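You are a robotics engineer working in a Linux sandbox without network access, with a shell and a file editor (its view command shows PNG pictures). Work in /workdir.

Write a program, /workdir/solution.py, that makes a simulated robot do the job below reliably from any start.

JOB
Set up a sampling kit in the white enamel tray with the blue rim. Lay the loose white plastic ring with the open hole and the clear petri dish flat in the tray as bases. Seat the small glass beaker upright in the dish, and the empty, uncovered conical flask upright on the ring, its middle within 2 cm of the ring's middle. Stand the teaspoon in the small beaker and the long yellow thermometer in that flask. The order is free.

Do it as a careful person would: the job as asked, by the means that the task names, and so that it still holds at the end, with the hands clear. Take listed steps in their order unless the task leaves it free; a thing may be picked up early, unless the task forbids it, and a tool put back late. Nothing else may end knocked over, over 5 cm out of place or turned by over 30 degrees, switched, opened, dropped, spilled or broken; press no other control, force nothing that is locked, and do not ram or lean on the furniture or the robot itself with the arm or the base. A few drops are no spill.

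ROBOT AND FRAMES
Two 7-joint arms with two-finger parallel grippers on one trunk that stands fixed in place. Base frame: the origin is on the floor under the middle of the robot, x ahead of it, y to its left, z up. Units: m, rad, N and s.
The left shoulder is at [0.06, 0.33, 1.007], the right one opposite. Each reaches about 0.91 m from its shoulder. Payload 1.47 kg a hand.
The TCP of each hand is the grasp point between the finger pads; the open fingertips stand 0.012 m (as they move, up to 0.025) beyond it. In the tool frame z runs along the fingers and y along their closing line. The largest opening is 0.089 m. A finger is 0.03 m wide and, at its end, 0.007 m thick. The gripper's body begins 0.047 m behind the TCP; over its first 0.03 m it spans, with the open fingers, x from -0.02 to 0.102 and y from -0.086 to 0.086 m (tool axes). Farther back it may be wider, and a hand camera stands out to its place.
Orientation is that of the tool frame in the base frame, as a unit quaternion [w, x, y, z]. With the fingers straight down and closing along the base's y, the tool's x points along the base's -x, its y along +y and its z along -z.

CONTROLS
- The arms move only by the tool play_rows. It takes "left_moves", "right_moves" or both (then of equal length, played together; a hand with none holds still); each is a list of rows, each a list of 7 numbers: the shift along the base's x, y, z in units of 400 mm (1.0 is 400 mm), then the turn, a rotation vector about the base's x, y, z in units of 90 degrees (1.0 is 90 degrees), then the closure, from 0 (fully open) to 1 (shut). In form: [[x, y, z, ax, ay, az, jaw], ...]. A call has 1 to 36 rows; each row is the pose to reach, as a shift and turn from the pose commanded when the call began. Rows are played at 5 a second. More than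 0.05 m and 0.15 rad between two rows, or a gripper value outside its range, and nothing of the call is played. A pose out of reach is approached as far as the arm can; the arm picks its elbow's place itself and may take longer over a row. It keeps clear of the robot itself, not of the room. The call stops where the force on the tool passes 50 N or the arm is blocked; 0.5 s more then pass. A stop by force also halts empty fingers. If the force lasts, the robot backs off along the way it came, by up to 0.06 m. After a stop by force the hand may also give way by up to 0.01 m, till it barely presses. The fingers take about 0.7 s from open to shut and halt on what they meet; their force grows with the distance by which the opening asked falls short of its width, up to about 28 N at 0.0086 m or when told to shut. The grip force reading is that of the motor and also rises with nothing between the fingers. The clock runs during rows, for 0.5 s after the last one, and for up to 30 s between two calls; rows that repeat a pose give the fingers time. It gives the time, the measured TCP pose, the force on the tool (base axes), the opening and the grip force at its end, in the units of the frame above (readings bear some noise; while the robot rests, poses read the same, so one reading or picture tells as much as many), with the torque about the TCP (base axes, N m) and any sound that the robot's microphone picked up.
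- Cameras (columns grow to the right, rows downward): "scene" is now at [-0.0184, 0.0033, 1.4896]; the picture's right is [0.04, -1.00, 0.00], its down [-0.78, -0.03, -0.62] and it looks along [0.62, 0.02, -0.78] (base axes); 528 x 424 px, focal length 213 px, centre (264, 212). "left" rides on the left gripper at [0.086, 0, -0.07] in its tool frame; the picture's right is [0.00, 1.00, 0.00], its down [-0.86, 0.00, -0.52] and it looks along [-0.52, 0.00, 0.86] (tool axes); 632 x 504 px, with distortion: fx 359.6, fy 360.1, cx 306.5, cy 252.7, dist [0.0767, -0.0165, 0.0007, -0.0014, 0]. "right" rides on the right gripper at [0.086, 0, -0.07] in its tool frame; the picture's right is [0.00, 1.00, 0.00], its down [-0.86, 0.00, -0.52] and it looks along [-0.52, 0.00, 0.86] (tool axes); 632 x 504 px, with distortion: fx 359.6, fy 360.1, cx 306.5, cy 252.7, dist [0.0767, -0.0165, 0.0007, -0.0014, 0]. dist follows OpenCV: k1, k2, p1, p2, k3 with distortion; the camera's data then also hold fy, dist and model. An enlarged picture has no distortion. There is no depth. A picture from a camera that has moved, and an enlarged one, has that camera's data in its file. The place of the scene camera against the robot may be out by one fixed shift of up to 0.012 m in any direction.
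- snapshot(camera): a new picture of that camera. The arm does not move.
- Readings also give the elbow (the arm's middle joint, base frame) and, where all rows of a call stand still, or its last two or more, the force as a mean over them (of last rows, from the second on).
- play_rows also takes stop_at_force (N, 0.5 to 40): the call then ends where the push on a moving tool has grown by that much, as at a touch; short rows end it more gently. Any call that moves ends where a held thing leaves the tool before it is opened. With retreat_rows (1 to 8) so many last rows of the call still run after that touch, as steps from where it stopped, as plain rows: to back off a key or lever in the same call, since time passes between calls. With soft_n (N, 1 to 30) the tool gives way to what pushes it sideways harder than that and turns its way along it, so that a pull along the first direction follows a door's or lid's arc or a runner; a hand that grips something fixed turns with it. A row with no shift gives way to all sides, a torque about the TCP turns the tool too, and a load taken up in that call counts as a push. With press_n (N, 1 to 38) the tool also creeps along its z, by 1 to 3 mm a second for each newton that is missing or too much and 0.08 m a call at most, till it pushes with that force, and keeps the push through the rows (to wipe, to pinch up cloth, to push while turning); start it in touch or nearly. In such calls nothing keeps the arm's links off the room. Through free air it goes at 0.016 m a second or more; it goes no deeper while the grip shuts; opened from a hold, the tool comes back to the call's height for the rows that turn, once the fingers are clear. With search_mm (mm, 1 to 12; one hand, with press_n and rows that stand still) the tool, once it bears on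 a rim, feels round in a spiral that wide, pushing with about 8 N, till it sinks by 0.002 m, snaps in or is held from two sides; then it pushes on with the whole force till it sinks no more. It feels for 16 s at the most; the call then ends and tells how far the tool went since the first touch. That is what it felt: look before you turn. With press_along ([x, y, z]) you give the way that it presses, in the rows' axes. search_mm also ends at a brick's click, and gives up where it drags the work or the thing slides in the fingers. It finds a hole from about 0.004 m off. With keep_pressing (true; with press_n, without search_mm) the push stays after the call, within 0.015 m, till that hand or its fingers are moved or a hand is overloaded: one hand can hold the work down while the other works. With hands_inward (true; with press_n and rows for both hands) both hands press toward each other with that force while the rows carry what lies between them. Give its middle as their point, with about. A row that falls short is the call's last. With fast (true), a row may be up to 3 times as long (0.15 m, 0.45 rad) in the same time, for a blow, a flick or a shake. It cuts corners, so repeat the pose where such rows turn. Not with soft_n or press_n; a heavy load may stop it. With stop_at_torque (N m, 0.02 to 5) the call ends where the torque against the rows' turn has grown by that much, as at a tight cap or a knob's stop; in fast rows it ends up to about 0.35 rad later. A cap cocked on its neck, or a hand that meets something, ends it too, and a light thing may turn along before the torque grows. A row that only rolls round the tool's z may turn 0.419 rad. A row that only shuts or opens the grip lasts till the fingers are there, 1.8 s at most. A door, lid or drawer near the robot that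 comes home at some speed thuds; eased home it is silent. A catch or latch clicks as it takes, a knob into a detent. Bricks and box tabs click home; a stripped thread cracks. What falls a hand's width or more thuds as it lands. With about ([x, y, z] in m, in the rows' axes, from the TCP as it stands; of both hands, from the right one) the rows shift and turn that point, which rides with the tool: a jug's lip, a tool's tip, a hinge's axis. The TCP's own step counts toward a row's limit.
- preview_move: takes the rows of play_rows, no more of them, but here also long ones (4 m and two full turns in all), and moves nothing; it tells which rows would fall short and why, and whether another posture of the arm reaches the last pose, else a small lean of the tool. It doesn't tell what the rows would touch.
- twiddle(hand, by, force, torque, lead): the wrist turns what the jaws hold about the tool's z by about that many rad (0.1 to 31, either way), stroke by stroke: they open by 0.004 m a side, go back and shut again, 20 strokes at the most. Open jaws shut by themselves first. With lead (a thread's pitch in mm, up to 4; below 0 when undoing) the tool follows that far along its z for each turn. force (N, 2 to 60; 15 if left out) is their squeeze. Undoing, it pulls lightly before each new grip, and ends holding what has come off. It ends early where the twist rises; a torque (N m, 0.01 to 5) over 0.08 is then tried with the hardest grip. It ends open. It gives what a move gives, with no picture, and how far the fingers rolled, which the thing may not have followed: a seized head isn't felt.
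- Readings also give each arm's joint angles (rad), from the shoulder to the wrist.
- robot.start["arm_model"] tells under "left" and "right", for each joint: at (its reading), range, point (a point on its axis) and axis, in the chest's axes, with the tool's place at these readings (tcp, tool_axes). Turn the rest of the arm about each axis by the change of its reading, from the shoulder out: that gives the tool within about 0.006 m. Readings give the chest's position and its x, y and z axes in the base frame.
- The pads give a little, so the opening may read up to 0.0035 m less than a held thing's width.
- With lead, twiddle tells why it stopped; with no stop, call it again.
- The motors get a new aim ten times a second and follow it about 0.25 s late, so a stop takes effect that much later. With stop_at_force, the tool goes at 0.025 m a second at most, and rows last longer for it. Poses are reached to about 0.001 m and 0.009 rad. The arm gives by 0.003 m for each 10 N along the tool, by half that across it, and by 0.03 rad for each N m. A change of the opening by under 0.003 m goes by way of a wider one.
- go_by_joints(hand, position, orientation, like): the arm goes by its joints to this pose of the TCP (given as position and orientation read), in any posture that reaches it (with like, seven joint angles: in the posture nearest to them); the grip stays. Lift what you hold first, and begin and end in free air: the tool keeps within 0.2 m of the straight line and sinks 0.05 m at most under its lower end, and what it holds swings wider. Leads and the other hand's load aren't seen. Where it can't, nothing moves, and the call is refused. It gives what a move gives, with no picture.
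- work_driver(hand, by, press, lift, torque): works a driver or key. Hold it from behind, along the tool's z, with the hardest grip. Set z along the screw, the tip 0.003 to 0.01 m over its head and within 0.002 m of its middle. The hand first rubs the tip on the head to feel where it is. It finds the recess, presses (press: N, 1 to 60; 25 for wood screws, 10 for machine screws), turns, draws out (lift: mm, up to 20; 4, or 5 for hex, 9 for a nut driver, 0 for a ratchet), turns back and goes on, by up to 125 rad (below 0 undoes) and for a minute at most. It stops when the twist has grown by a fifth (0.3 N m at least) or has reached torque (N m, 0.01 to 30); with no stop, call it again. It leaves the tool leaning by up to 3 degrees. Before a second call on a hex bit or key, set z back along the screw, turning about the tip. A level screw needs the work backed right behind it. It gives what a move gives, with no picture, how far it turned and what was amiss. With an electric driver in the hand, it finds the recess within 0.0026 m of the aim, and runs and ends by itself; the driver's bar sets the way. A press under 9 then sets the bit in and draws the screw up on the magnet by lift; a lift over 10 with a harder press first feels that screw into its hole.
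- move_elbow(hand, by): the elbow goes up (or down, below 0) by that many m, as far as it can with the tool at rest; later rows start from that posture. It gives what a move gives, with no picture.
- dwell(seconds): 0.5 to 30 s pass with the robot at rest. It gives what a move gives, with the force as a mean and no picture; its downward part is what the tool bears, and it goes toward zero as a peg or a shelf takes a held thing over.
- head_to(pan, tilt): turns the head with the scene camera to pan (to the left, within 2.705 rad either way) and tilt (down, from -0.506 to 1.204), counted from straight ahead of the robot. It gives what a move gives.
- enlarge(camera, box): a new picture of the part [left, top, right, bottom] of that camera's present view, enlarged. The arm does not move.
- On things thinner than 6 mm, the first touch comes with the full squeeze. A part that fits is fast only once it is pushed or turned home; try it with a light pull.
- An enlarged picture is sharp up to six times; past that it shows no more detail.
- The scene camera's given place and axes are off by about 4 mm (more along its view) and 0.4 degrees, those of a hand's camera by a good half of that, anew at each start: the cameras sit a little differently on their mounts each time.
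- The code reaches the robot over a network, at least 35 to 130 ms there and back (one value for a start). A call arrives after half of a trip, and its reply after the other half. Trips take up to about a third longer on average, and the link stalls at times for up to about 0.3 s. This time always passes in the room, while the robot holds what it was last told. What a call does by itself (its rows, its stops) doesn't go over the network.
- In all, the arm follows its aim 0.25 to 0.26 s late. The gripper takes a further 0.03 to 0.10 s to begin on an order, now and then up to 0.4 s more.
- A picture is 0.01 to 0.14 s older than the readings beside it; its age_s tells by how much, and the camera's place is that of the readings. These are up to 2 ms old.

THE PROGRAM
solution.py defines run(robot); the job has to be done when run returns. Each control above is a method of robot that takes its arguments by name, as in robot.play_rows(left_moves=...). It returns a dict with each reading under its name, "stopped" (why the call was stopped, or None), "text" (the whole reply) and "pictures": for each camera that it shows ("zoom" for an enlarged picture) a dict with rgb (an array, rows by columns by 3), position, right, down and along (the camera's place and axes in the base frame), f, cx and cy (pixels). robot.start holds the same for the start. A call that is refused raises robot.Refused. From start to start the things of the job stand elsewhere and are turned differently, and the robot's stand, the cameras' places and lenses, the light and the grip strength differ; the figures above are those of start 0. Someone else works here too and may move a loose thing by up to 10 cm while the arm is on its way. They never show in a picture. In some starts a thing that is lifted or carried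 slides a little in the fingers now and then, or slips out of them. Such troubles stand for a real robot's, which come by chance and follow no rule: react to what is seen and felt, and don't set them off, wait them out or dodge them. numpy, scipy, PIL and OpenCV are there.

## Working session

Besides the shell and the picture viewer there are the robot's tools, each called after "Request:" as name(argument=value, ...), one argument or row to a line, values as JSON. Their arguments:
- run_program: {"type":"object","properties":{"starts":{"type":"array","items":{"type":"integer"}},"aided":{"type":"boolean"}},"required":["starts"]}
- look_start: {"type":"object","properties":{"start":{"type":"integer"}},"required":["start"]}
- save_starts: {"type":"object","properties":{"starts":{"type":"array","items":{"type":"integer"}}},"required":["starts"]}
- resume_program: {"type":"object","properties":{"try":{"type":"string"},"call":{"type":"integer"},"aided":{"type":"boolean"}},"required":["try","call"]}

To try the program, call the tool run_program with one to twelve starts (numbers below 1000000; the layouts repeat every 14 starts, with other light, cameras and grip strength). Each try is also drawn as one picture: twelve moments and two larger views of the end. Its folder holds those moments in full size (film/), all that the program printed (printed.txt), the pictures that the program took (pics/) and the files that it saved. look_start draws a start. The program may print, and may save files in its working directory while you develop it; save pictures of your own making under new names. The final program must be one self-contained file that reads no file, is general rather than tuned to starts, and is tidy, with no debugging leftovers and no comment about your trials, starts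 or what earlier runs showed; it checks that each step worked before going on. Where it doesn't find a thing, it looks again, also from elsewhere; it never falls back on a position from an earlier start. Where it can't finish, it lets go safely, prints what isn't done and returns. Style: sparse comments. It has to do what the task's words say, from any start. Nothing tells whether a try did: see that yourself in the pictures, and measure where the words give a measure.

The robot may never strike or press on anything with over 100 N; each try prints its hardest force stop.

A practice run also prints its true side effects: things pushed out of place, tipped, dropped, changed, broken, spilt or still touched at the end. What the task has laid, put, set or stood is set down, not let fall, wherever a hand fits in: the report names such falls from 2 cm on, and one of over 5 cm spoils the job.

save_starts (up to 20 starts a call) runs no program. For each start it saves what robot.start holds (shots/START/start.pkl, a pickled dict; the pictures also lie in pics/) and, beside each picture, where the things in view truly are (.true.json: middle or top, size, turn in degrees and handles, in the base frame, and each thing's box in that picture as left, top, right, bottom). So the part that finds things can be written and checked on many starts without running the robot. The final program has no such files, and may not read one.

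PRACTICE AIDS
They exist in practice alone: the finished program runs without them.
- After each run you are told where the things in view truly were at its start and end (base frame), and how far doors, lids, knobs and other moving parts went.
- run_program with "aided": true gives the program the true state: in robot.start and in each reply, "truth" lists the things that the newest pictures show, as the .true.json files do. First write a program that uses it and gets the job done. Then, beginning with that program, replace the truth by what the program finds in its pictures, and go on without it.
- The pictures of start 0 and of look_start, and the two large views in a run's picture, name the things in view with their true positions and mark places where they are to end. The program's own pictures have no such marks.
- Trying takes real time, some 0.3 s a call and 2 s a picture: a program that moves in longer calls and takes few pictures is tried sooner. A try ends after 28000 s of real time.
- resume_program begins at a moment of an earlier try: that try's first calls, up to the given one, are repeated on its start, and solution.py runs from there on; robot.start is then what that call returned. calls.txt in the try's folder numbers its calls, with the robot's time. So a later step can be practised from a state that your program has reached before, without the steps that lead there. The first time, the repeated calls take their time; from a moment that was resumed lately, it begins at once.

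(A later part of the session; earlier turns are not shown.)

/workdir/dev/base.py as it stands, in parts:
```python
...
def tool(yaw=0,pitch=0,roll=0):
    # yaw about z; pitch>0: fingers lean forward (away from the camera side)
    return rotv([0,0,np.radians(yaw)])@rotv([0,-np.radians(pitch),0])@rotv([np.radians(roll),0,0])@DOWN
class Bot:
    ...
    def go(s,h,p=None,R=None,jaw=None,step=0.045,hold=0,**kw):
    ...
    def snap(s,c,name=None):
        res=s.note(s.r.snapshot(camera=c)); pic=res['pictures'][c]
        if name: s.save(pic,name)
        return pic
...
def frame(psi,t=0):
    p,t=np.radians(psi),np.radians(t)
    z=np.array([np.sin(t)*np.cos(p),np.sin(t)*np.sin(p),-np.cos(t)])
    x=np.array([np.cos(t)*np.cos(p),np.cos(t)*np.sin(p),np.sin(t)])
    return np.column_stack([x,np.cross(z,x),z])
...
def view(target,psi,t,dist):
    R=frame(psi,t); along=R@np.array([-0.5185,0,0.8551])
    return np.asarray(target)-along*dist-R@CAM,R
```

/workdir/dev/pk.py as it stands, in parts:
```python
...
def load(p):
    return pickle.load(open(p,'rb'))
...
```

```bash
cd /workdir/dev; cat > p1_geom.py <<'EOF'
"""Sets up the sampling kit in the enamel tray.

Things are found by fitting their known outlines to the pictures. Every arm path is first
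played through on a model of the arm and checked against what has been found.
"""
from collections import namedtuple
from itertools import product

import cv2
import numpy as np
from scipy.ndimage import map_coordinates
from scipy.optimize import minimize
from scipy.spatial.transform import Rotation

UP = np.array([0.0, 0.0, 1.0])
WIDE = 0.0888
CAMERA_AT = np.array([0.086, 0.0, -0.07])
CAMERA_ALONG = np.array([-0.5185, 0.0, 0.8551])

TRAY_HALF = np.array([0.14, 0.194])
TRAY_CORNER = 0.035
TRAY_HEIGHT = 0.036
TRAY_WALL = 0.024
TRAY_FLOOR = 0.004
SCREEN_HEIGHT = 0.1

# Bodies as stacks of cylinders along their axis: from, to, radius.
BODY = {
    "ring": [(0, 0.013, 0.069)],
    "dish": [(0, 0.014, 0.044)],
    "beaker": [(0, 0.096, 0.038)],
    "flask": [(0, 0.04, 0.042), (0.04, 0.07, 0.035), (0.07, 0.1, 0.026), (0.1, 0.145, 0.019)],
    "spoon": [(0, 0.048, 0.015), (0.048, 0.14, 0.006)],
    "thermometer": [(0, 0.3, 0.006)],
    "large beaker": [(0, 0.2, 0.076)],
    "eyewash": [(0, 0.2, 0.02), (0.2, 0.29, 0.036)],
    "eyewash lever": [(0.11, 0.2, 0.014)],
}

Pose = namedtuple("Pose", "p R")
Thing = namedtuple("Thing", "foot axis")


class Trouble(Exception):
    """A step did not work out; the job is looked over and the step tried anew."""


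def unit(v):
    return v / np.linalg.norm(v, axis=-1, keepdims=True)


def turn(vector):
    angle = np.linalg.norm(vector)
    if angle < 1e-12:
        return np.eye(3)
    x, y, z = np.asarray(vector) / angle
    k = np.array([[0, -z, y], [z, 0, -x], [-y, x, 0]])
    return np.eye(3) + np.sin(angle) * k + (1 - np.cos(angle)) * k @ k


def turn_between(start, end):
    return Rotation.from_matrix(end @ start.T).as_rotvec()


def swing(a, b):
    """The shortest turn that takes direction a to direction b."""
    normal = np.cross(a, b)
    size = np.linalg.norm(normal)
    return turn(normal / size * np.arctan2(size, a @ b)) if size > 1e-9 else np.eye(3)


def heading(degrees):
    return np.array([np.cos(np.radians(degrees)), np.sin(np.radians(degrees)), 0.0])


def bearing(v):
    return np.degrees(np.arctan2(v[1], v[0]))


def apart(a, b):
    return float(np.linalg.norm((a - b)[:2]))


def lean(axis):
    return np.degrees(np.arccos(np.clip(axis[2], -1, 1)))


def attitude(yaw, tilt=0.0):
    """Tool axes with the camera's side facing yaw and the fingers swung out that way by tilt."""
    out, t = heading(yaw), np.radians(tilt)
    x, z = out * np.cos(t) + UP * np.sin(t), out * np.sin(t) - UP * np.cos(t)
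    return np.column_stack([x, np.cross(z, x), z])


def shifted(pose, shift):
    return Pose(pose.p + shift, pose.R)


def backed(pose, distance):
    return shifted(pose, -distance * pose.R[:, 2])


def looking_at(point, yaw, tilt, distance):
    R = attitude(yaw, tilt)
    return Pose(point - R @ (CAMERA_AT + distance * CAMERA_ALONG), R)


def in_tool(thing, pose):
    return Thing(pose.R.T @ (thing.foot - pose.p), pose.R.T @ thing.axis)


def in_room(thing, pose):
    return Thing(pose.p + pose.R @ thing.foot, pose.R @ thing.axis)


def holding(held, R, goal):
    """The tool's pose, near the axes R, that brings a held thing to its goal."""
    R = swing(R @ held.axis, goal.axis) @ R
    return Pose(goal.foot - R @ held.foot, R)


def between(start, end, step, angle, eased=False):
    shift, spin = end.p - start.p, turn_between(start.R, end.R)
    count = max(np.linalg.norm(shift) / step, np.linalg.norm(spin) / angle, 1e-3)
    count = int(np.ceil(count * (1.35 if eased else 1)))
    parts = np.arange(1, count + 1) / count
    if eased:
        parts = parts - 0.35 * np.sin(2 * np.pi * parts) / (2 * np.pi)
    return [Pose(start.p + s * shift, turn(s * spin) @ start.R) for s in parts]


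def across(axis):
    first = unit(np.cross(axis, np.eye(3)[np.argmin(np.abs(axis))]))
    return first, np.cross(axis, first)


def fingertip(opening):
    """How far the fingertips stand beyond the TCP; the linkage swings them out as they shut."""
    return np.sqrt(0.055 ** 2 - (opening / 2 - 0.009) ** 2) - 0.030


def box_points(low, high, step=0.014):
    lines = [np.linspace(a, b, int(np.ceil(abs(b - a) / step)) + 1) for a, b in zip(low, high)]
    grid = np.array(list(product(*lines)))
    return grid[(np.isclose(grid, low) | np.isclose(grid, high)).any(axis=1)]


def hand_points(opening):
    tip, half = fingertip(opening), opening / 2
    side = np.vstack([
        box_points((-0.015, half, tip - 0.02), (0.015, half + 0.007, tip)),
        box_points((-0.016, half, tip - 0.058), (0.016, half + 0.016, tip - 0.026)),
        box_points((-0.02, 0.02, -0.1), (0.02, max(half + 0.042, 0.064), -0.047), 0.02)])
    return np.vstack([
        side, side * [1, -1, 1],
        box_points((-0.038, -0.05, -0.15), (0.038, 0.05, -0.08), 0.025),
        box_points((-0.06, -0.02, -0.145), (-0.038, 0.02, -0.095), 0.025),
        box_points((0.068, -0.018, -0.092), (0.105, 0.018, -0.05), 0.02)])


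def body_points(name, thing):
    first, second = across(thing.axis)
    angles = np.linspace(0, 2 * np.pi, 16, endpoint=False)[:, None]
    round_ = np.cos(angles) * first + np.sin(angles) * second
    return np.vstack([thing.foot + h * thing.axis + radius * round_[::1 if radius > 0.01 else 4]
                      for low, high, radius in BODY[name]
                      for h in np.linspace(low, high, int((high - low) / 0.02) + 2)])


def corner_gap(a, b):
    return np.hypot(np.maximum(a, 0), np.maximum(b, 0)) + np.minimum(np.maximum(a, b), 0)


class Room:
    """What has been found so far, and how far points are from it."""

    def __init__(self):
        self.bench = None
        self.tray = None
        self.screen = None
        self.things = {}

    @property
    def floor(self):
        return self.bench + TRAY_FLOOR

    def from_rim(self, points):
        """Level distance from the tray's outer edge, below zero inside."""
        local = np.abs((points - self.tray.p) @ self.tray.R)[..., :2] - (TRAY_HALF - TRAY_CORNER)
        return corner_gap(local[..., 0], local[..., 1]) - TRAY_CORNER

    def from_screen(self, points):
        """Level distance from the low screen that ends the bench, below zero beyond it."""
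        return (points - self.screen.p) @ self.screen.R[:, 1]

    def ground(self, points):
        return np.where(self.from_rim(points) < 0, self.floor, self.bench)

    def gap_to(self, name, points):
        thing = self.things[name]
        offset = points - thing.foot
        h = offset @ thing.axis
        r = np.sqrt(np.maximum((offset ** 2).sum(-1) - h ** 2, 0))
        return np.min([corner_gap(r - radius, np.maximum(low - h, h - high))
                       for low, high, radius in BODY[name]], axis=0)

    def gap(self, points, skip=()):
        height = points[..., 2] - self.bench
        rim, side = self.from_rim(points), self.from_screen(points)
        wall = TRAY_WALL * (1 - 0.4 * np.clip(height / TRAY_HEIGHT, 0, 1))
        clutter = np.where(points[..., 0] > self.tray.p[0] + 0.1, 0.4, 0.21)
        gaps = [corner_gap(np.maximum(rim, -wall - rim), height - TRAY_HEIGHT),
                corner_gap(np.maximum(side, -0.012 - side), height - SCREEN_HEIGHT),
                corner_gap(np.maximum(side + 0.06, 0.3 - points[..., 0]), height - clutter)]
        gaps += [self.gap_to(name, points) for name in self.things if name not in skip]
        if "bench" not in skip:
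            gaps.append(corner_gap(0.27 - points[..., 0], height))
        return np.min(gaps, axis=0)
EOF
cat > p2_arm.py <<'EOF'


Leg = namedtuple("Leg", "to opening skip load margin", defaults=(WIDE, (), None, 0.012))


class Arm:
    """One arm: its model for planning, and its commands."""

    def __init__(self, link, side, room):
        self.link, self.side, self.room = link, side, room
        start = link.reading
        model, chest = start["arm_model"][side], np.array(start["chest position"])
        self.zero, self.limits = np.array(model["at"]), np.array(model["range"])
        self.pivots, self.axes = np.array(model["point"]) + chest, unit(np.array(model["axis"]))
        self.tool = Pose(np.array(model["tcp"]) + chest, np.array(model["tool_axes"]).T)
        self.shoulder = self.pivots[0]
        self.outward = np.sign(self.shoulder[1])
        self.home = Pose(self.shoulder + [0.31, self.outward * 0.17, 0.21],
                         attitude(self.outward * 5, 25))
        self.posture = self.solve(np.array([-0.4, -0.8, 0, 2.2, 0, 1.2, 0]), self.home, 60)[0]
        self.aim, self.jaw, self.other = self.pose, 0.0, None

    def read(self, name):
        return self.link.reading[f"{self.side}_{name}"]

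    @property
    def pose(self):
        w, x, y, z = self.read("orientation")
        return Pose(np.array(self.read("position")), Rotation.from_quat([x, y, z, w]).as_matrix())

    @property
    def joints(self):
        return np.array(self.read("joint angles"))

    def forward(self, joints):
        R, shift = np.eye(3), np.zeros(3)
        pivots, axes = np.zeros((7, 3)), np.zeros((7, 3))
        for i, angle in enumerate(joints - self.zero):
            pivots[i], axes[i] = R @ self.pivots[i] + shift, R @ self.axes[i]
            R = R @ turn(self.axes[i] * angle)
            shift = pivots[i] - R @ self.pivots[i]
        return Pose(R @ self.tool.p + shift, R @ self.tool.R), pivots, axes

    def solve(self, joints, goal, rounds=5):
        for _ in range(rounds):
            pose, pivots, axes = self.forward(joints)
            error = np.r_[goal.p - pose.p, 0.3 * turn_between(pose.R, goal.R)]
            if np.linalg.norm(error) < 1e-3:
                return joints, pivots
            jacobian = np.vstack([np.cross(axes, pose.p - pivots).T, 0.3 * axes.T])
            step = jacobian.T @ np.linalg.solve(jacobian @ jacobian.T + 1e-4 * np.eye(6), error)
            joints = joints + np.clip(step, -0.4, 0.4)
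        return joints, None

    @staticmethod
    def link_balls(pivots):
        elbow, wrist, flange = pivots[3], pivots[4], pivots[6]
        centres = [elbow + s * (wrist - elbow) for s in (0, 0.25, 0.5, 0.75, 1)]
        return (np.array(centres + [(wrist + flange) / 2, flange]),
                np.array([0.08, 0.085, 0.075, 0.06, 0.055, 0.06, 0.045]))

    def balls(self):
        pose, pivots, _ = self.forward(self.joints)
        centres, radii = self.link_balls(pivots)
        hand = pose.p + np.array([[0, 0, -0.06], CAMERA_AT]) @ pose.R.T
        return np.vstack([centres, hand]), np.r_[radii, 0.095, 0.035]

    def within_reach(self, pose):
        behind = pose.p - 0.247 * pose.R[:, 2] - self.shoulder
        along = behind @ pose.R[:, 2]
        aside = np.sqrt(max(behind @ behind - along ** 2, 0))
        return np.hypot(along, aside - 0.076) < 0.642

    def hand_gap(self, poses, leg):
        points = hand_points(leg.opening)
        if leg.load is not None:
            points = np.vstack([points, leg.load])
        cloud = np.vstack([pose.p + points @ pose.R.T for pose in poses])
        return self.room.gap(cloud, leg.skip).min()

    def rehearse(self, legs, state=None):
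        """Plays legs through on the model: the pose and joints at their end, or None."""
        pose, joints = state or (self.pose, self.joints)
        others, sizes = self.other.balls()
        for leg in legs:
            poses = between(pose, leg.to, 0.02, 0.09)
            if not self.within_reach(leg.to) or self.hand_gap(poses, leg) < leg.margin:
                return None
            for pose in poses:
                after, pivots = self.solve(joints, pose)
                room_left = np.minimum(after - self.limits[:, 0], self.limits[:, 1] - after)
                if (pivots is None or np.abs(after - joints).max() > 0.4 or room_left.min() < 0.12
                        or after[3] > 2.85 or pivots[3, 2] < self.shoulder[2] + 0.06):
                    return None
                joints = after
                centres, radii = self.link_balls(pivots)
                if (self.room.gap(centres) - radii).min() < 0.012:
                    return None
                centres, radii = np.vstack([centres, pose.p]), np.r_[radii, 0.1]
                spacing = np.linalg.norm(centres[:, None] - others, axis=-1)
                if (spacing - sizes - radii[:, None]).min() < 0.0:
                    return None
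        return pose, joints

    def routes(self, start, goal):
        """Ways through free air from start to goal, the plainest first."""
        yield [goal]
        level = max(start.p[2], goal.p[2])
        for height in (level, max(level + 0.04, self.room.bench + 0.26)):
            up, over = (shifted(pose, UP * (height - pose.p[2])) for pose in (start, goal))
            yield [up, over, goal]
        yield [backed(start, 0.08), backed(goal, 0.08), goal]
        yield [up, self.home, over, goal]

    def route(self, goal, state=None, then=(), **leg):
        state = state or (self.pose, self.joints)
        for poses in self.routes(state[0], goal):
            end = self.rehearse([Leg(pose, **leg) for pose in poses] + list(then), state)
            if end:
                return poses, end
        return None, None

    def play(self, poses, **options):
        """Plays poses as rows and tells why the call was stopped, if it was."""
        for first in range(0, len(poses), 36):
            part = poses[first:first + 36]
            rows = [[*((pose.p - self.aim.p) / 0.4).tolist(),
                     *(turn_between(self.aim.R, pose.R) / (np.pi / 2)).tolist(), self.jaw]
                    for pose in part]
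            reply = self.link.call("play_rows", **{f"{self.side}_moves": rows}, **options)
            self.aim = self.pose if reply["stopped"] else part[-1]
            if reply["stopped"]:
                return reply["stopped"]
        return None

    def move(self, poses, step=0.045, angle=0.14):
        rows, last = [], self.aim
        for pose in poses:
            rows += between(last, pose, step, angle, eased=True)
            last = pose
        stopped = self.play(rows)
        if stopped:
            raise Trouble(stopped)
        if np.linalg.norm(self.pose.p - last.p) > 0.012:
            self.aim = self.pose
            raise Trouble(f"the {self.side} arm fell short")

    def settle(self, goal):
        """Takes out what is left of the error at a pose."""
        for _ in range(2):
            pose = self.pose
            if np.linalg.norm(goal.p - pose.p) < 0.0008:
                return
            aim = Pose(self.aim.p + goal.p - pose.p, goal.R @ pose.R.T @ self.aim.R)
            stopped = self.play(between(self.aim, aim, 0.01, 0.05) + [aim])
            if stopped:
                raise Trouble(stopped)

    def feel(self, shift, step=0.004, force=3.0):
        """Moves on until something is touched, and tells whether it was."""
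        rows = between(self.aim, shifted(self.aim, shift), step, 1)
        stopped = self.play(rows, stop_at_force=force)
        if stopped and not self.link.touched(stopped):
            raise Trouble(stopped)
        return bool(stopped)

    def grip(self, opening):
        self.jaw = float(np.clip(1 - opening / WIDE, 0, 1))
        self.play([self.aim] * 2)
        return self.read("opening")

    def travel(self, goal, **leg):
        poses, _ = self.route(goal, **leg)
        if poses is None:
            raise Trouble(f"no clear way for the {self.side} arm")
        self.move(poses)

    def park(self):
        if np.linalg.norm(self.pose.p - self.home.p) > 0.01:
            self.travel(self.home, margin=0.004, opening=WIDE * (1 - self.jaw))
        if np.abs(self.joints - self.posture).max() > 0.3:
            x, y, z, w = Rotation.from_matrix(self.home.R).as_quat().tolist()
            self.link.call("go_by_joints", hand=self.side, position=self.home.p.tolist(),
                           orientation=[w, x, y, z], like=self.posture.tolist())
            self.aim = self.pose
EOF
cat > t3.py <<'EOF'
import pickle,json,time
exec(open('p1_geom.py').read()); exec(open('p2_arm.py').read())
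np.set_printoptions(precision=3,suppress=True,linewidth=160)
class L: pass
link=L(); link.reading=pickle.load(open('/workdir/shots/0/start.pkl','rb'))
room=Room(); room.bench=0.85; room.screen=Pose(np.array([0.5,-0.31,0.85]),np.eye(3))
A={s:Arm(link,s,room) for s in('left','right')}
for s,a in A.items():
    print(a.posture,a.forward(a.posture)[0].p,a.home.p,a.forward(a.posture)[1][3])
    link.reading[s+'_joint angles']=a.posture
A['left'].other=A['right'];A['right'].other=A['left']
a=A['left']
for tx,ty in [(0.501,0.26),(0.551,0.315),(0.465,0.215),(0.469,0.165),(0.472,0.265),(0.501,0.321),(0.551,0.24)]:
    T=np.array([tx,ty,0.85]); room.tray=Pose(T,np.eye(3))
    room.things={'beaker':Thing(T+[-0.03,0.09,0.005],UP),'large beaker':Thing(np.array([tx+0.249,ty-0.152,0.85]),UP)}
    pick=Pose(T+[-0.053+0.055,-0.12,0.029],attitude(0)); held=Thing(np.array([-0.125,0,0.02]),np.array([1.,0,0]))
    _,st=a.route(shifted(pick,UP*0.1),(a.home,a.posture),then=[Leg(pick,0.03,('bench',),None,0.003),Leg(shifted(pick,UP*0.2),0.01,('bench',),None,0.003)])
    out=''
    t=time.time()
    for yaw in range(-150,151,15):
        ax=UP*np.cos(np.radians(20))+heading(yaw)*np.sin(np.radians(20))
        put=holding(held,attitude(yaw,70),Thing(room.things['beaker'].foot-0.01*heading(yaw),ax))
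        r,e=a.route(shifted(put,UP*0.12),st,then=[Leg(put,0.01,('beaker',)),Leg(backed(put,0.06),0.04,('beaker',))],opening=0.01,load=body_points('spoon',held))
        if e: out+=f' {yaw}({len(r)},j4={e[1][3]:.2f},j5={e[1][4]:.1f},j6={e[1][5]:.1f})'
    print(tx,ty,'spoon',out,time.time()-t)
    room.things['flask']=Thing(T+[-0.03,-0.08,0.017],UP)
    pick=Pose(T+[0.089,-0.04,0.029],attitude(-90)); held=Thing(np.array([-0.195,0,0.02]),np.array([1.,0,0]))
    _,st=a.route(shifted(pick,UP*0.17),(a.home,a.posture),then=[Leg(pick,0.03,('bench',),None,0.003),Leg(shifted(pick,UP*0.25),0.01,('bench',),None,0.003)])
    out=''
    for yaw in range(-150,151,15):
        ax=UP*np.cos(np.radians(10))+heading(yaw)*np.sin(np.radians(10))
        put=holding(held,attitude(yaw,80),Thing(room.things['flask'].foot-0.022*heading(yaw),ax))
        r,e=a.route(shifted(put,ax*0.17),st,then=[Leg(put,0.01,('flask',)),Leg(backed(put,0.06),0.04,('flask',))],opening=0.01,load=body_points('thermometer',held))
        if e: out+=f' {yaw}({len(r)},j4={e[1][3]:.2f},j5={e[1][4]:.1f},j6={e[1][5]:.1f})'
    print('   therm',st is not None,out)
EOF
python3 t3.py
```

```text
[-0.265 -0.663 -0.217  2.027  0.024  1.358 -0.378] [0.37  0.5   1.217] [0.37  0.5   1.217] [-0.078  0.304  1.269]
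[-0.265 -0.663 -0.217  2.027  0.024  1.358 -0.378] [ 0.37  -0.5    1.217] [ 0.37  -0.5    1.217] [-0.078 -0.304  1.269]
0.501 0.26 spoon  -135(1,j4=1.01,j5=0.6,j6=2.4) -120(1,j4=1.33,j5=0.7,j6=2.2) -105(1,j4=1.63,j5=0.8,j6=2.1) -90(1,j4=1.91,j5=1.0,j6=1.9) -75(1,j4=2.18,j5=1.1,j6=1.7) -60(1,j4=2.46,j5=1.1,j6=1.3) -45(1,j4=2.73,j5=1.0,j6=0.8) 45(3,j4=2.85,j5=-0.7,j6=0.4) 60(1,j4=2.59,j5=-0.9,j6=0.9) 75(1,j4=2.29,j5=-1.1,j6=1.6) 90(1,j4=2.00,j5=-1.0,j6=1.9) 105(1,j4=1.72,j5=-1.0,j6=2.1) 120(1,j4=1.43,j5=-0.8,j6=2.3) 135(1,j4=1.11,j5=-0.7,j6=2.4) 150(1,j4=0.72,j5=-0.6,j6=2.6) 5.138739347457886
   therm True  -135(1,j4=1.10,j5=0.9,j6=2.4) -120(1,j4=1.51,j5=1.0,j6=2.2) -105(1,j4=1.85,j5=1.1,j6=2.0) -90(1,j4=2.16,j5=1.2,j6=1.8) -75(1,j4=2.46,j5=1.3,j6=1.5) -60(1,j4=2.72,j5=1.4,j6=1.1) 30(1,j4=2.67,j5=-0.1,j6=0.6) 45(1,j4=2.36,j5=-0.4,j6=1.0) 60(1,j4=2.02,j5=-0.7,j6=1.4) 75(1,j4=1.58,j5=-1.3,j6=2.5)
0.551 0.315 spoon  -120(1,j4=0.68,j5=0.7,j6=2.4) -105(1,j4=1.21,j5=0.8,j6=2.2) -90(1,j4=1.57,j5=1.0,j6=2.0) -75(1,j4=1.89,j5=1.1,j6=1.8) -60(1,j4=2.18,j5=1.2,j6=1.6) -45(1,j4=2.44,j5=1.3,j6=1.2) -30(1,j4=2.66,j5=1.3,j6=0.6) 45(1,j4=2.70,j5=-1.4,j6=0.4) 60(1,j4=2.50,j5=-1.3,j6=1.1) 75(1,j4=2.24,j5=-1.2,j6=1.5) 90(1,j4=1.96,j5=-1.1,j6=1.8) 105(1,j4=1.65,j5=-1.0,j6=2.0) 120(1,j4=1.30,j5=-0.9,j6=2.2) 135(1,j4=0.83,j5=-0.8,j6=2.4) 3.7211496829986572
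   therm True  -120(1,j4=1.10,j5=1.0,j6=2.3) -105(1,j4=1.54,j5=1.1,j6=2.1) -90(1,j4=1.89,j5=1.2,j6=1.9) -75(1,j4=2.21,j5=1.3,j6=1.7) -60(1,j4=2.50,j5=1.4,j6=1.3) -45(1,j4=2.72,j5=1.6,j6=0.9) -30(1,j4=2.82,j5=2.0,j6=0.5) 30(1,j4=2.74,j5=-0.2,j6=0.3) 45(1,j4=2.41,j5=-0.8,j6=0.9) 60(1,j4=2.03,j5=-1.3,j6=2.0) 75(1,j4=1.69,j5=-1.3,j6=2.2)
0.465 0.215 spoon  -150(1,j4=1.13,j5=0.4,j6=2.4) -135(1,j4=1.38,j5=0.6,j6=2.3) -120(1,j4=1.63,j5=0.7,j6=2.2) -105(1,j4=1.88,j5=0.9,j6=2.0) -90(1,j4=2.14,j5=0.9,j6=1.8) -75(1,j4=2.41,j5=1.0,j6=1.5) -60(1,j4=2.68,j5=0.9,j6=1.0) 60(1,j4=2.59,j5=-0.6,j6=1.0) 75(1,j4=2.31,j5=-0.7,j6=1.4) 90(1,j4=1.98,j5=-1.0,j6=2.1) 105(1,j4=1.73,j5=-0.9,j6=2.2) 120(1,j4=1.47,j5=-0.8,j6=2.3) 135(1,j4=1.22,j5=-0.6,j6=2.4) 150(1,j4=0.98,j5=-0.4,j6=2.5) 3.7821738719940186
   therm True  -150(1,j4=0.95,j5=0.8,j6=2.4) -135(1,j4=1.38,j5=0.9,j6=2.3) -120(1,j4=1.73,j5=1.0,j6=2.1) -105(1,j4=2.05,j5=1.1,j6=1.9) -90(1,j4=2.35,j5=1.2,j6=1.7) -75(1,j4=2.63,j5=1.3,j6=1.3) 30(1,j4=2.56,j5=-0.1,j6=0.8) 45(1,j4=2.26,j5=-0.3,j6=1.1) 60(1,j4=1.93,j5=-0.5,j6=1.5) 75(1,j4=1.45,j5=-1.3,j6=2.6)
0.469 0.165 spoon  -150(1,j4=1.19,j5=0.4,j6=2.3) -135(1,j4=1.46,j5=0.6,j6=2.2) -120(1,j4=1.72,j5=0.8,j6=2.0) -105(1,j4=1.98,j5=0.9,j6=1.9) -90(1,j4=2.24,j5=1.0,j6=1.7) -75(1,j4=2.50,j5=1.0,j6=1.4) -60(1,j4=2.77,j5=1.0,j6=0.9) 45(1,j4=2.70,j5=-0.6,j6=0.8) 60(1,j4=2.42,j5=-0.7,j6=1.2) 75(1,j4=2.09,j5=-1.0,j6=2.0) 90(1,j4=1.83,j5=-0.9,j6=2.1) 105(1,j4=1.56,j5=-0.8,j6=2.3) 120(1,j4=1.29,j5=-0.7,j6=2.4) 135(1,j4=1.02,j5=-0.6,j6=2.5) 5.258060455322266
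   therm True  -150(1,j4=0.93,j5=0.8,j6=2.3) -135(1,j4=1.40,j5=0.9,j6=2.1) -120(1,j4=1.76,j5=1.1,j6=2.0) -105(1,j4=2.08,j5=1.2,j6=1.8) -90(1,j4=2.38,j5=1.3,j6=1.6) -75(1,j4=2.65,j5=1.5,j6=1.2) -60(1,j4=2.85,j5=1.7,j6=0.8) 15(1,j4=2.68,j5=-0.0,j6=0.5) 30(1,j4=2.38,j5=-0.3,j6=0.9) 45(1,j4=2.04,j5=-0.6,j6=1.3) 60(1,j4=1.59,j5=-1.4,j6=2.5) 75(1,j4=1.19,j5=-1.3,j6=2.6)
0.472 0.265 spoon  -150(1,j4=0.93,j5=0.3,j6=2.5) -135(1,j4=1.20,j5=0.5,j6=2.4) -120(1,j4=1.46,j5=0.7,j6=2.3) -105(1,j4=1.72,j5=0.8,j6=2.1) -90(1,j4=1.98,j5=0.9,j6=2.0) -75(1,j4=2.25,j5=1.0,j6=1.7) -60(1,j4=2.54,j5=0.9,j6=1.2) -45(1,j4=2.81,j5=0.7,j6=0.7) 60(1,j4=2.70,j5=-0.6,j6=0.8) 75(1,j4=2.43,j5=-0.7,j6=1.2) 90(1,j4=2.10,j5=-1.0,j6=2.0) 105(1,j4=1.84,j5=-0.9,j6=2.1) 120(1,j4=1.57,j5=-0.8,j6=2.3) 135(1,j4=1.31,j5=-0.7,j6=2.4) 150(1,j4=1.05,j5=-0.5,j6=2.5) 5.156050443649292
   therm True  -150(1,j4=0.83,j5=0.8,j6=2.6) -135(1,j4=1.28,j5=0.9,j6=2.4) -120(1,j4=1.63,j5=1.0,j6=2.2) -105(1,j4=1.95,j5=1.1,j6=2.0) -90(1,j4=2.25,j5=1.1,j6=1.8) -75(1,j4=2.54,j5=1.2,j6=1.5) -60(1,j4=2.80,j5=1.3,j6=1.1) 45(1,j4=2.43,j5=-0.2,j6=1.0) 60(1,j4=2.12,j5=-0.4,j6=1.3) 75(1,j4=1.78,j5=-0.5,j6=1.7)
0.501 0.321 spoon  -120(1,j4=1.09,j5=0.7,j6=2.4) -105(1,j4=1.42,j5=0.8,j6=2.2) -90(1,j4=1.72,j5=1.0,j6=2.1) -75(1,j4=2.00,j5=1.0,j6=1.9) -60(1,j4=2.28,j5=1.1,j6=1.6) -45(1,j4=2.57,j5=0.9,j6=1.0) -30(1,j4=2.84,j5=0.8,j6=0.4) 60(1,j4=2.71,j5=-0.9,j6=0.7) 75(1,j4=2.43,j5=-1.0,j6=1.3) 90(1,j4=2.14,j5=-1.1,j6=1.8) 105(1,j4=1.86,j5=-1.0,j6=2.0) 120(1,j4=1.57,j5=-0.9,j6=2.2) 135(1,j4=1.25,j5=-0.8,j6=2.3) 150(1,j4=0.89,j5=-0.7,j6=2.5) 4.6959967613220215
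   therm True  -135(1,j4=0.95,j5=0.9,j6=2.5) -120(1,j4=1.38,j5=1.0,j6=2.3) -105(1,j4=1.73,j5=1.0,j6=2.1) -90(1,j4=2.05,j5=1.1,j6=1.9) -75(1,j4=2.35,j5=1.2,j6=1.7) -60(1,j4=2.63,j5=1.3,j6=1.3) 45(1,j4=2.57,j5=-0.2,j6=0.8) 60(1,j4=2.26,j5=-0.4,j6=1.2) 75(1,j4=1.91,j5=-0.7,j6=1.6)
0.551 0.24 spoon  -120(1,j4=1.10,j5=0.7,j6=2.2) -105(1,j4=1.48,j5=0.8,j6=2.0) -90(1,j4=1.80,j5=1.0,j6=1.8) -75(1,j4=2.09,j5=1.1,j6=1.6) -60(1,j4=2.36,j5=1.2,j6=1.4) -45(1,j4=2.60,j5=1.4,j6=0.9) -30(1,j4=2.74,j5=1.5,j6=0.1) 30(1,j4=2.83,j5=-1.1,j6=-0.1) 45(1,j4=2.61,j5=-1.3,j6=0.8) 60(1,j4=2.36,j5=-1.2,j6=1.3) 75(1,j4=2.09,j5=-1.2,j6=1.7) 90(1,j4=1.79,j5=-1.1,j6=1.9) 105(1,j4=1.47,j5=-0.9,j6=2.1) 120(1,j4=1.08,j5=-0.8,j6=2.3) 4.109460353851318
   therm True  -120(1,j4=1.27,j5=1.0,j6=2.1) -105(1,j4=1.68,j5=1.1,j6=1.9) -90(1,j4=2.02,j5=1.2,j6=1.7) -75(1,j4=2.33,j5=1.4,j6=1.5) -60(1,j4=2.58,j5=1.6,j6=1.2) -45(1,j4=2.75,j5=1.9,j6=0.7) -30(1,j4=2.77,j5=2.4,j6=0.4) 15(1,j4=2.79,j5=-0.1,j6=0.1) 30(1,j4=2.48,j5=-0.8,j6=0.6) 45(1,j4=2.11,j5=-1.4,j6=1.8) 60(1,j4=1.77,j5=-1.3,j6=2.1) 75(1,j4=1.38,j5=-1.3,j6=2.3)
```

```bash
cd /workdir; cat dev/base.py > solution.py; cat >> solution.py <<'EOF'
def run(robot):
    b=Bot(robot)
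    T=b.truth
    def J(h): print('   ',b.last[h+'_joint angles'],b.last[h+'_elbow'])
    b.go('left',[0.36,0.3,1.25],frame(-150))
    b.go('right',[0.36,-0.3,1.25],frame(150))
    b.go('left',[0.37,0.5,1.217],frame(5,25)); J('left')
    b.go('right',[0.37,-0.5,1.217],frame(-5,25)); J('right')
    b.snap('scene','scene')
    b.go('left',*view([0.53,0.24,0.85],0,42,0.46)); J('left'); b.snap('left','l1')
    b.go('left',*view([0.58,-0.06,0.85],-50,52,0.46)); J('left'); b.snap('left','l2')
    b.go('left',[0.37,0.5,1.217],frame(5,25))
    b.go('right',*view([0.52,-0.15,0.85],0,42,0.46)); J('right'); b.snap('right','r1')
    b.go('right',*view([0.63,-0.05,0.85],20,42,0.46)); J('right'); b.snap('right','r2')
EOF
```

```text
(no output)
```

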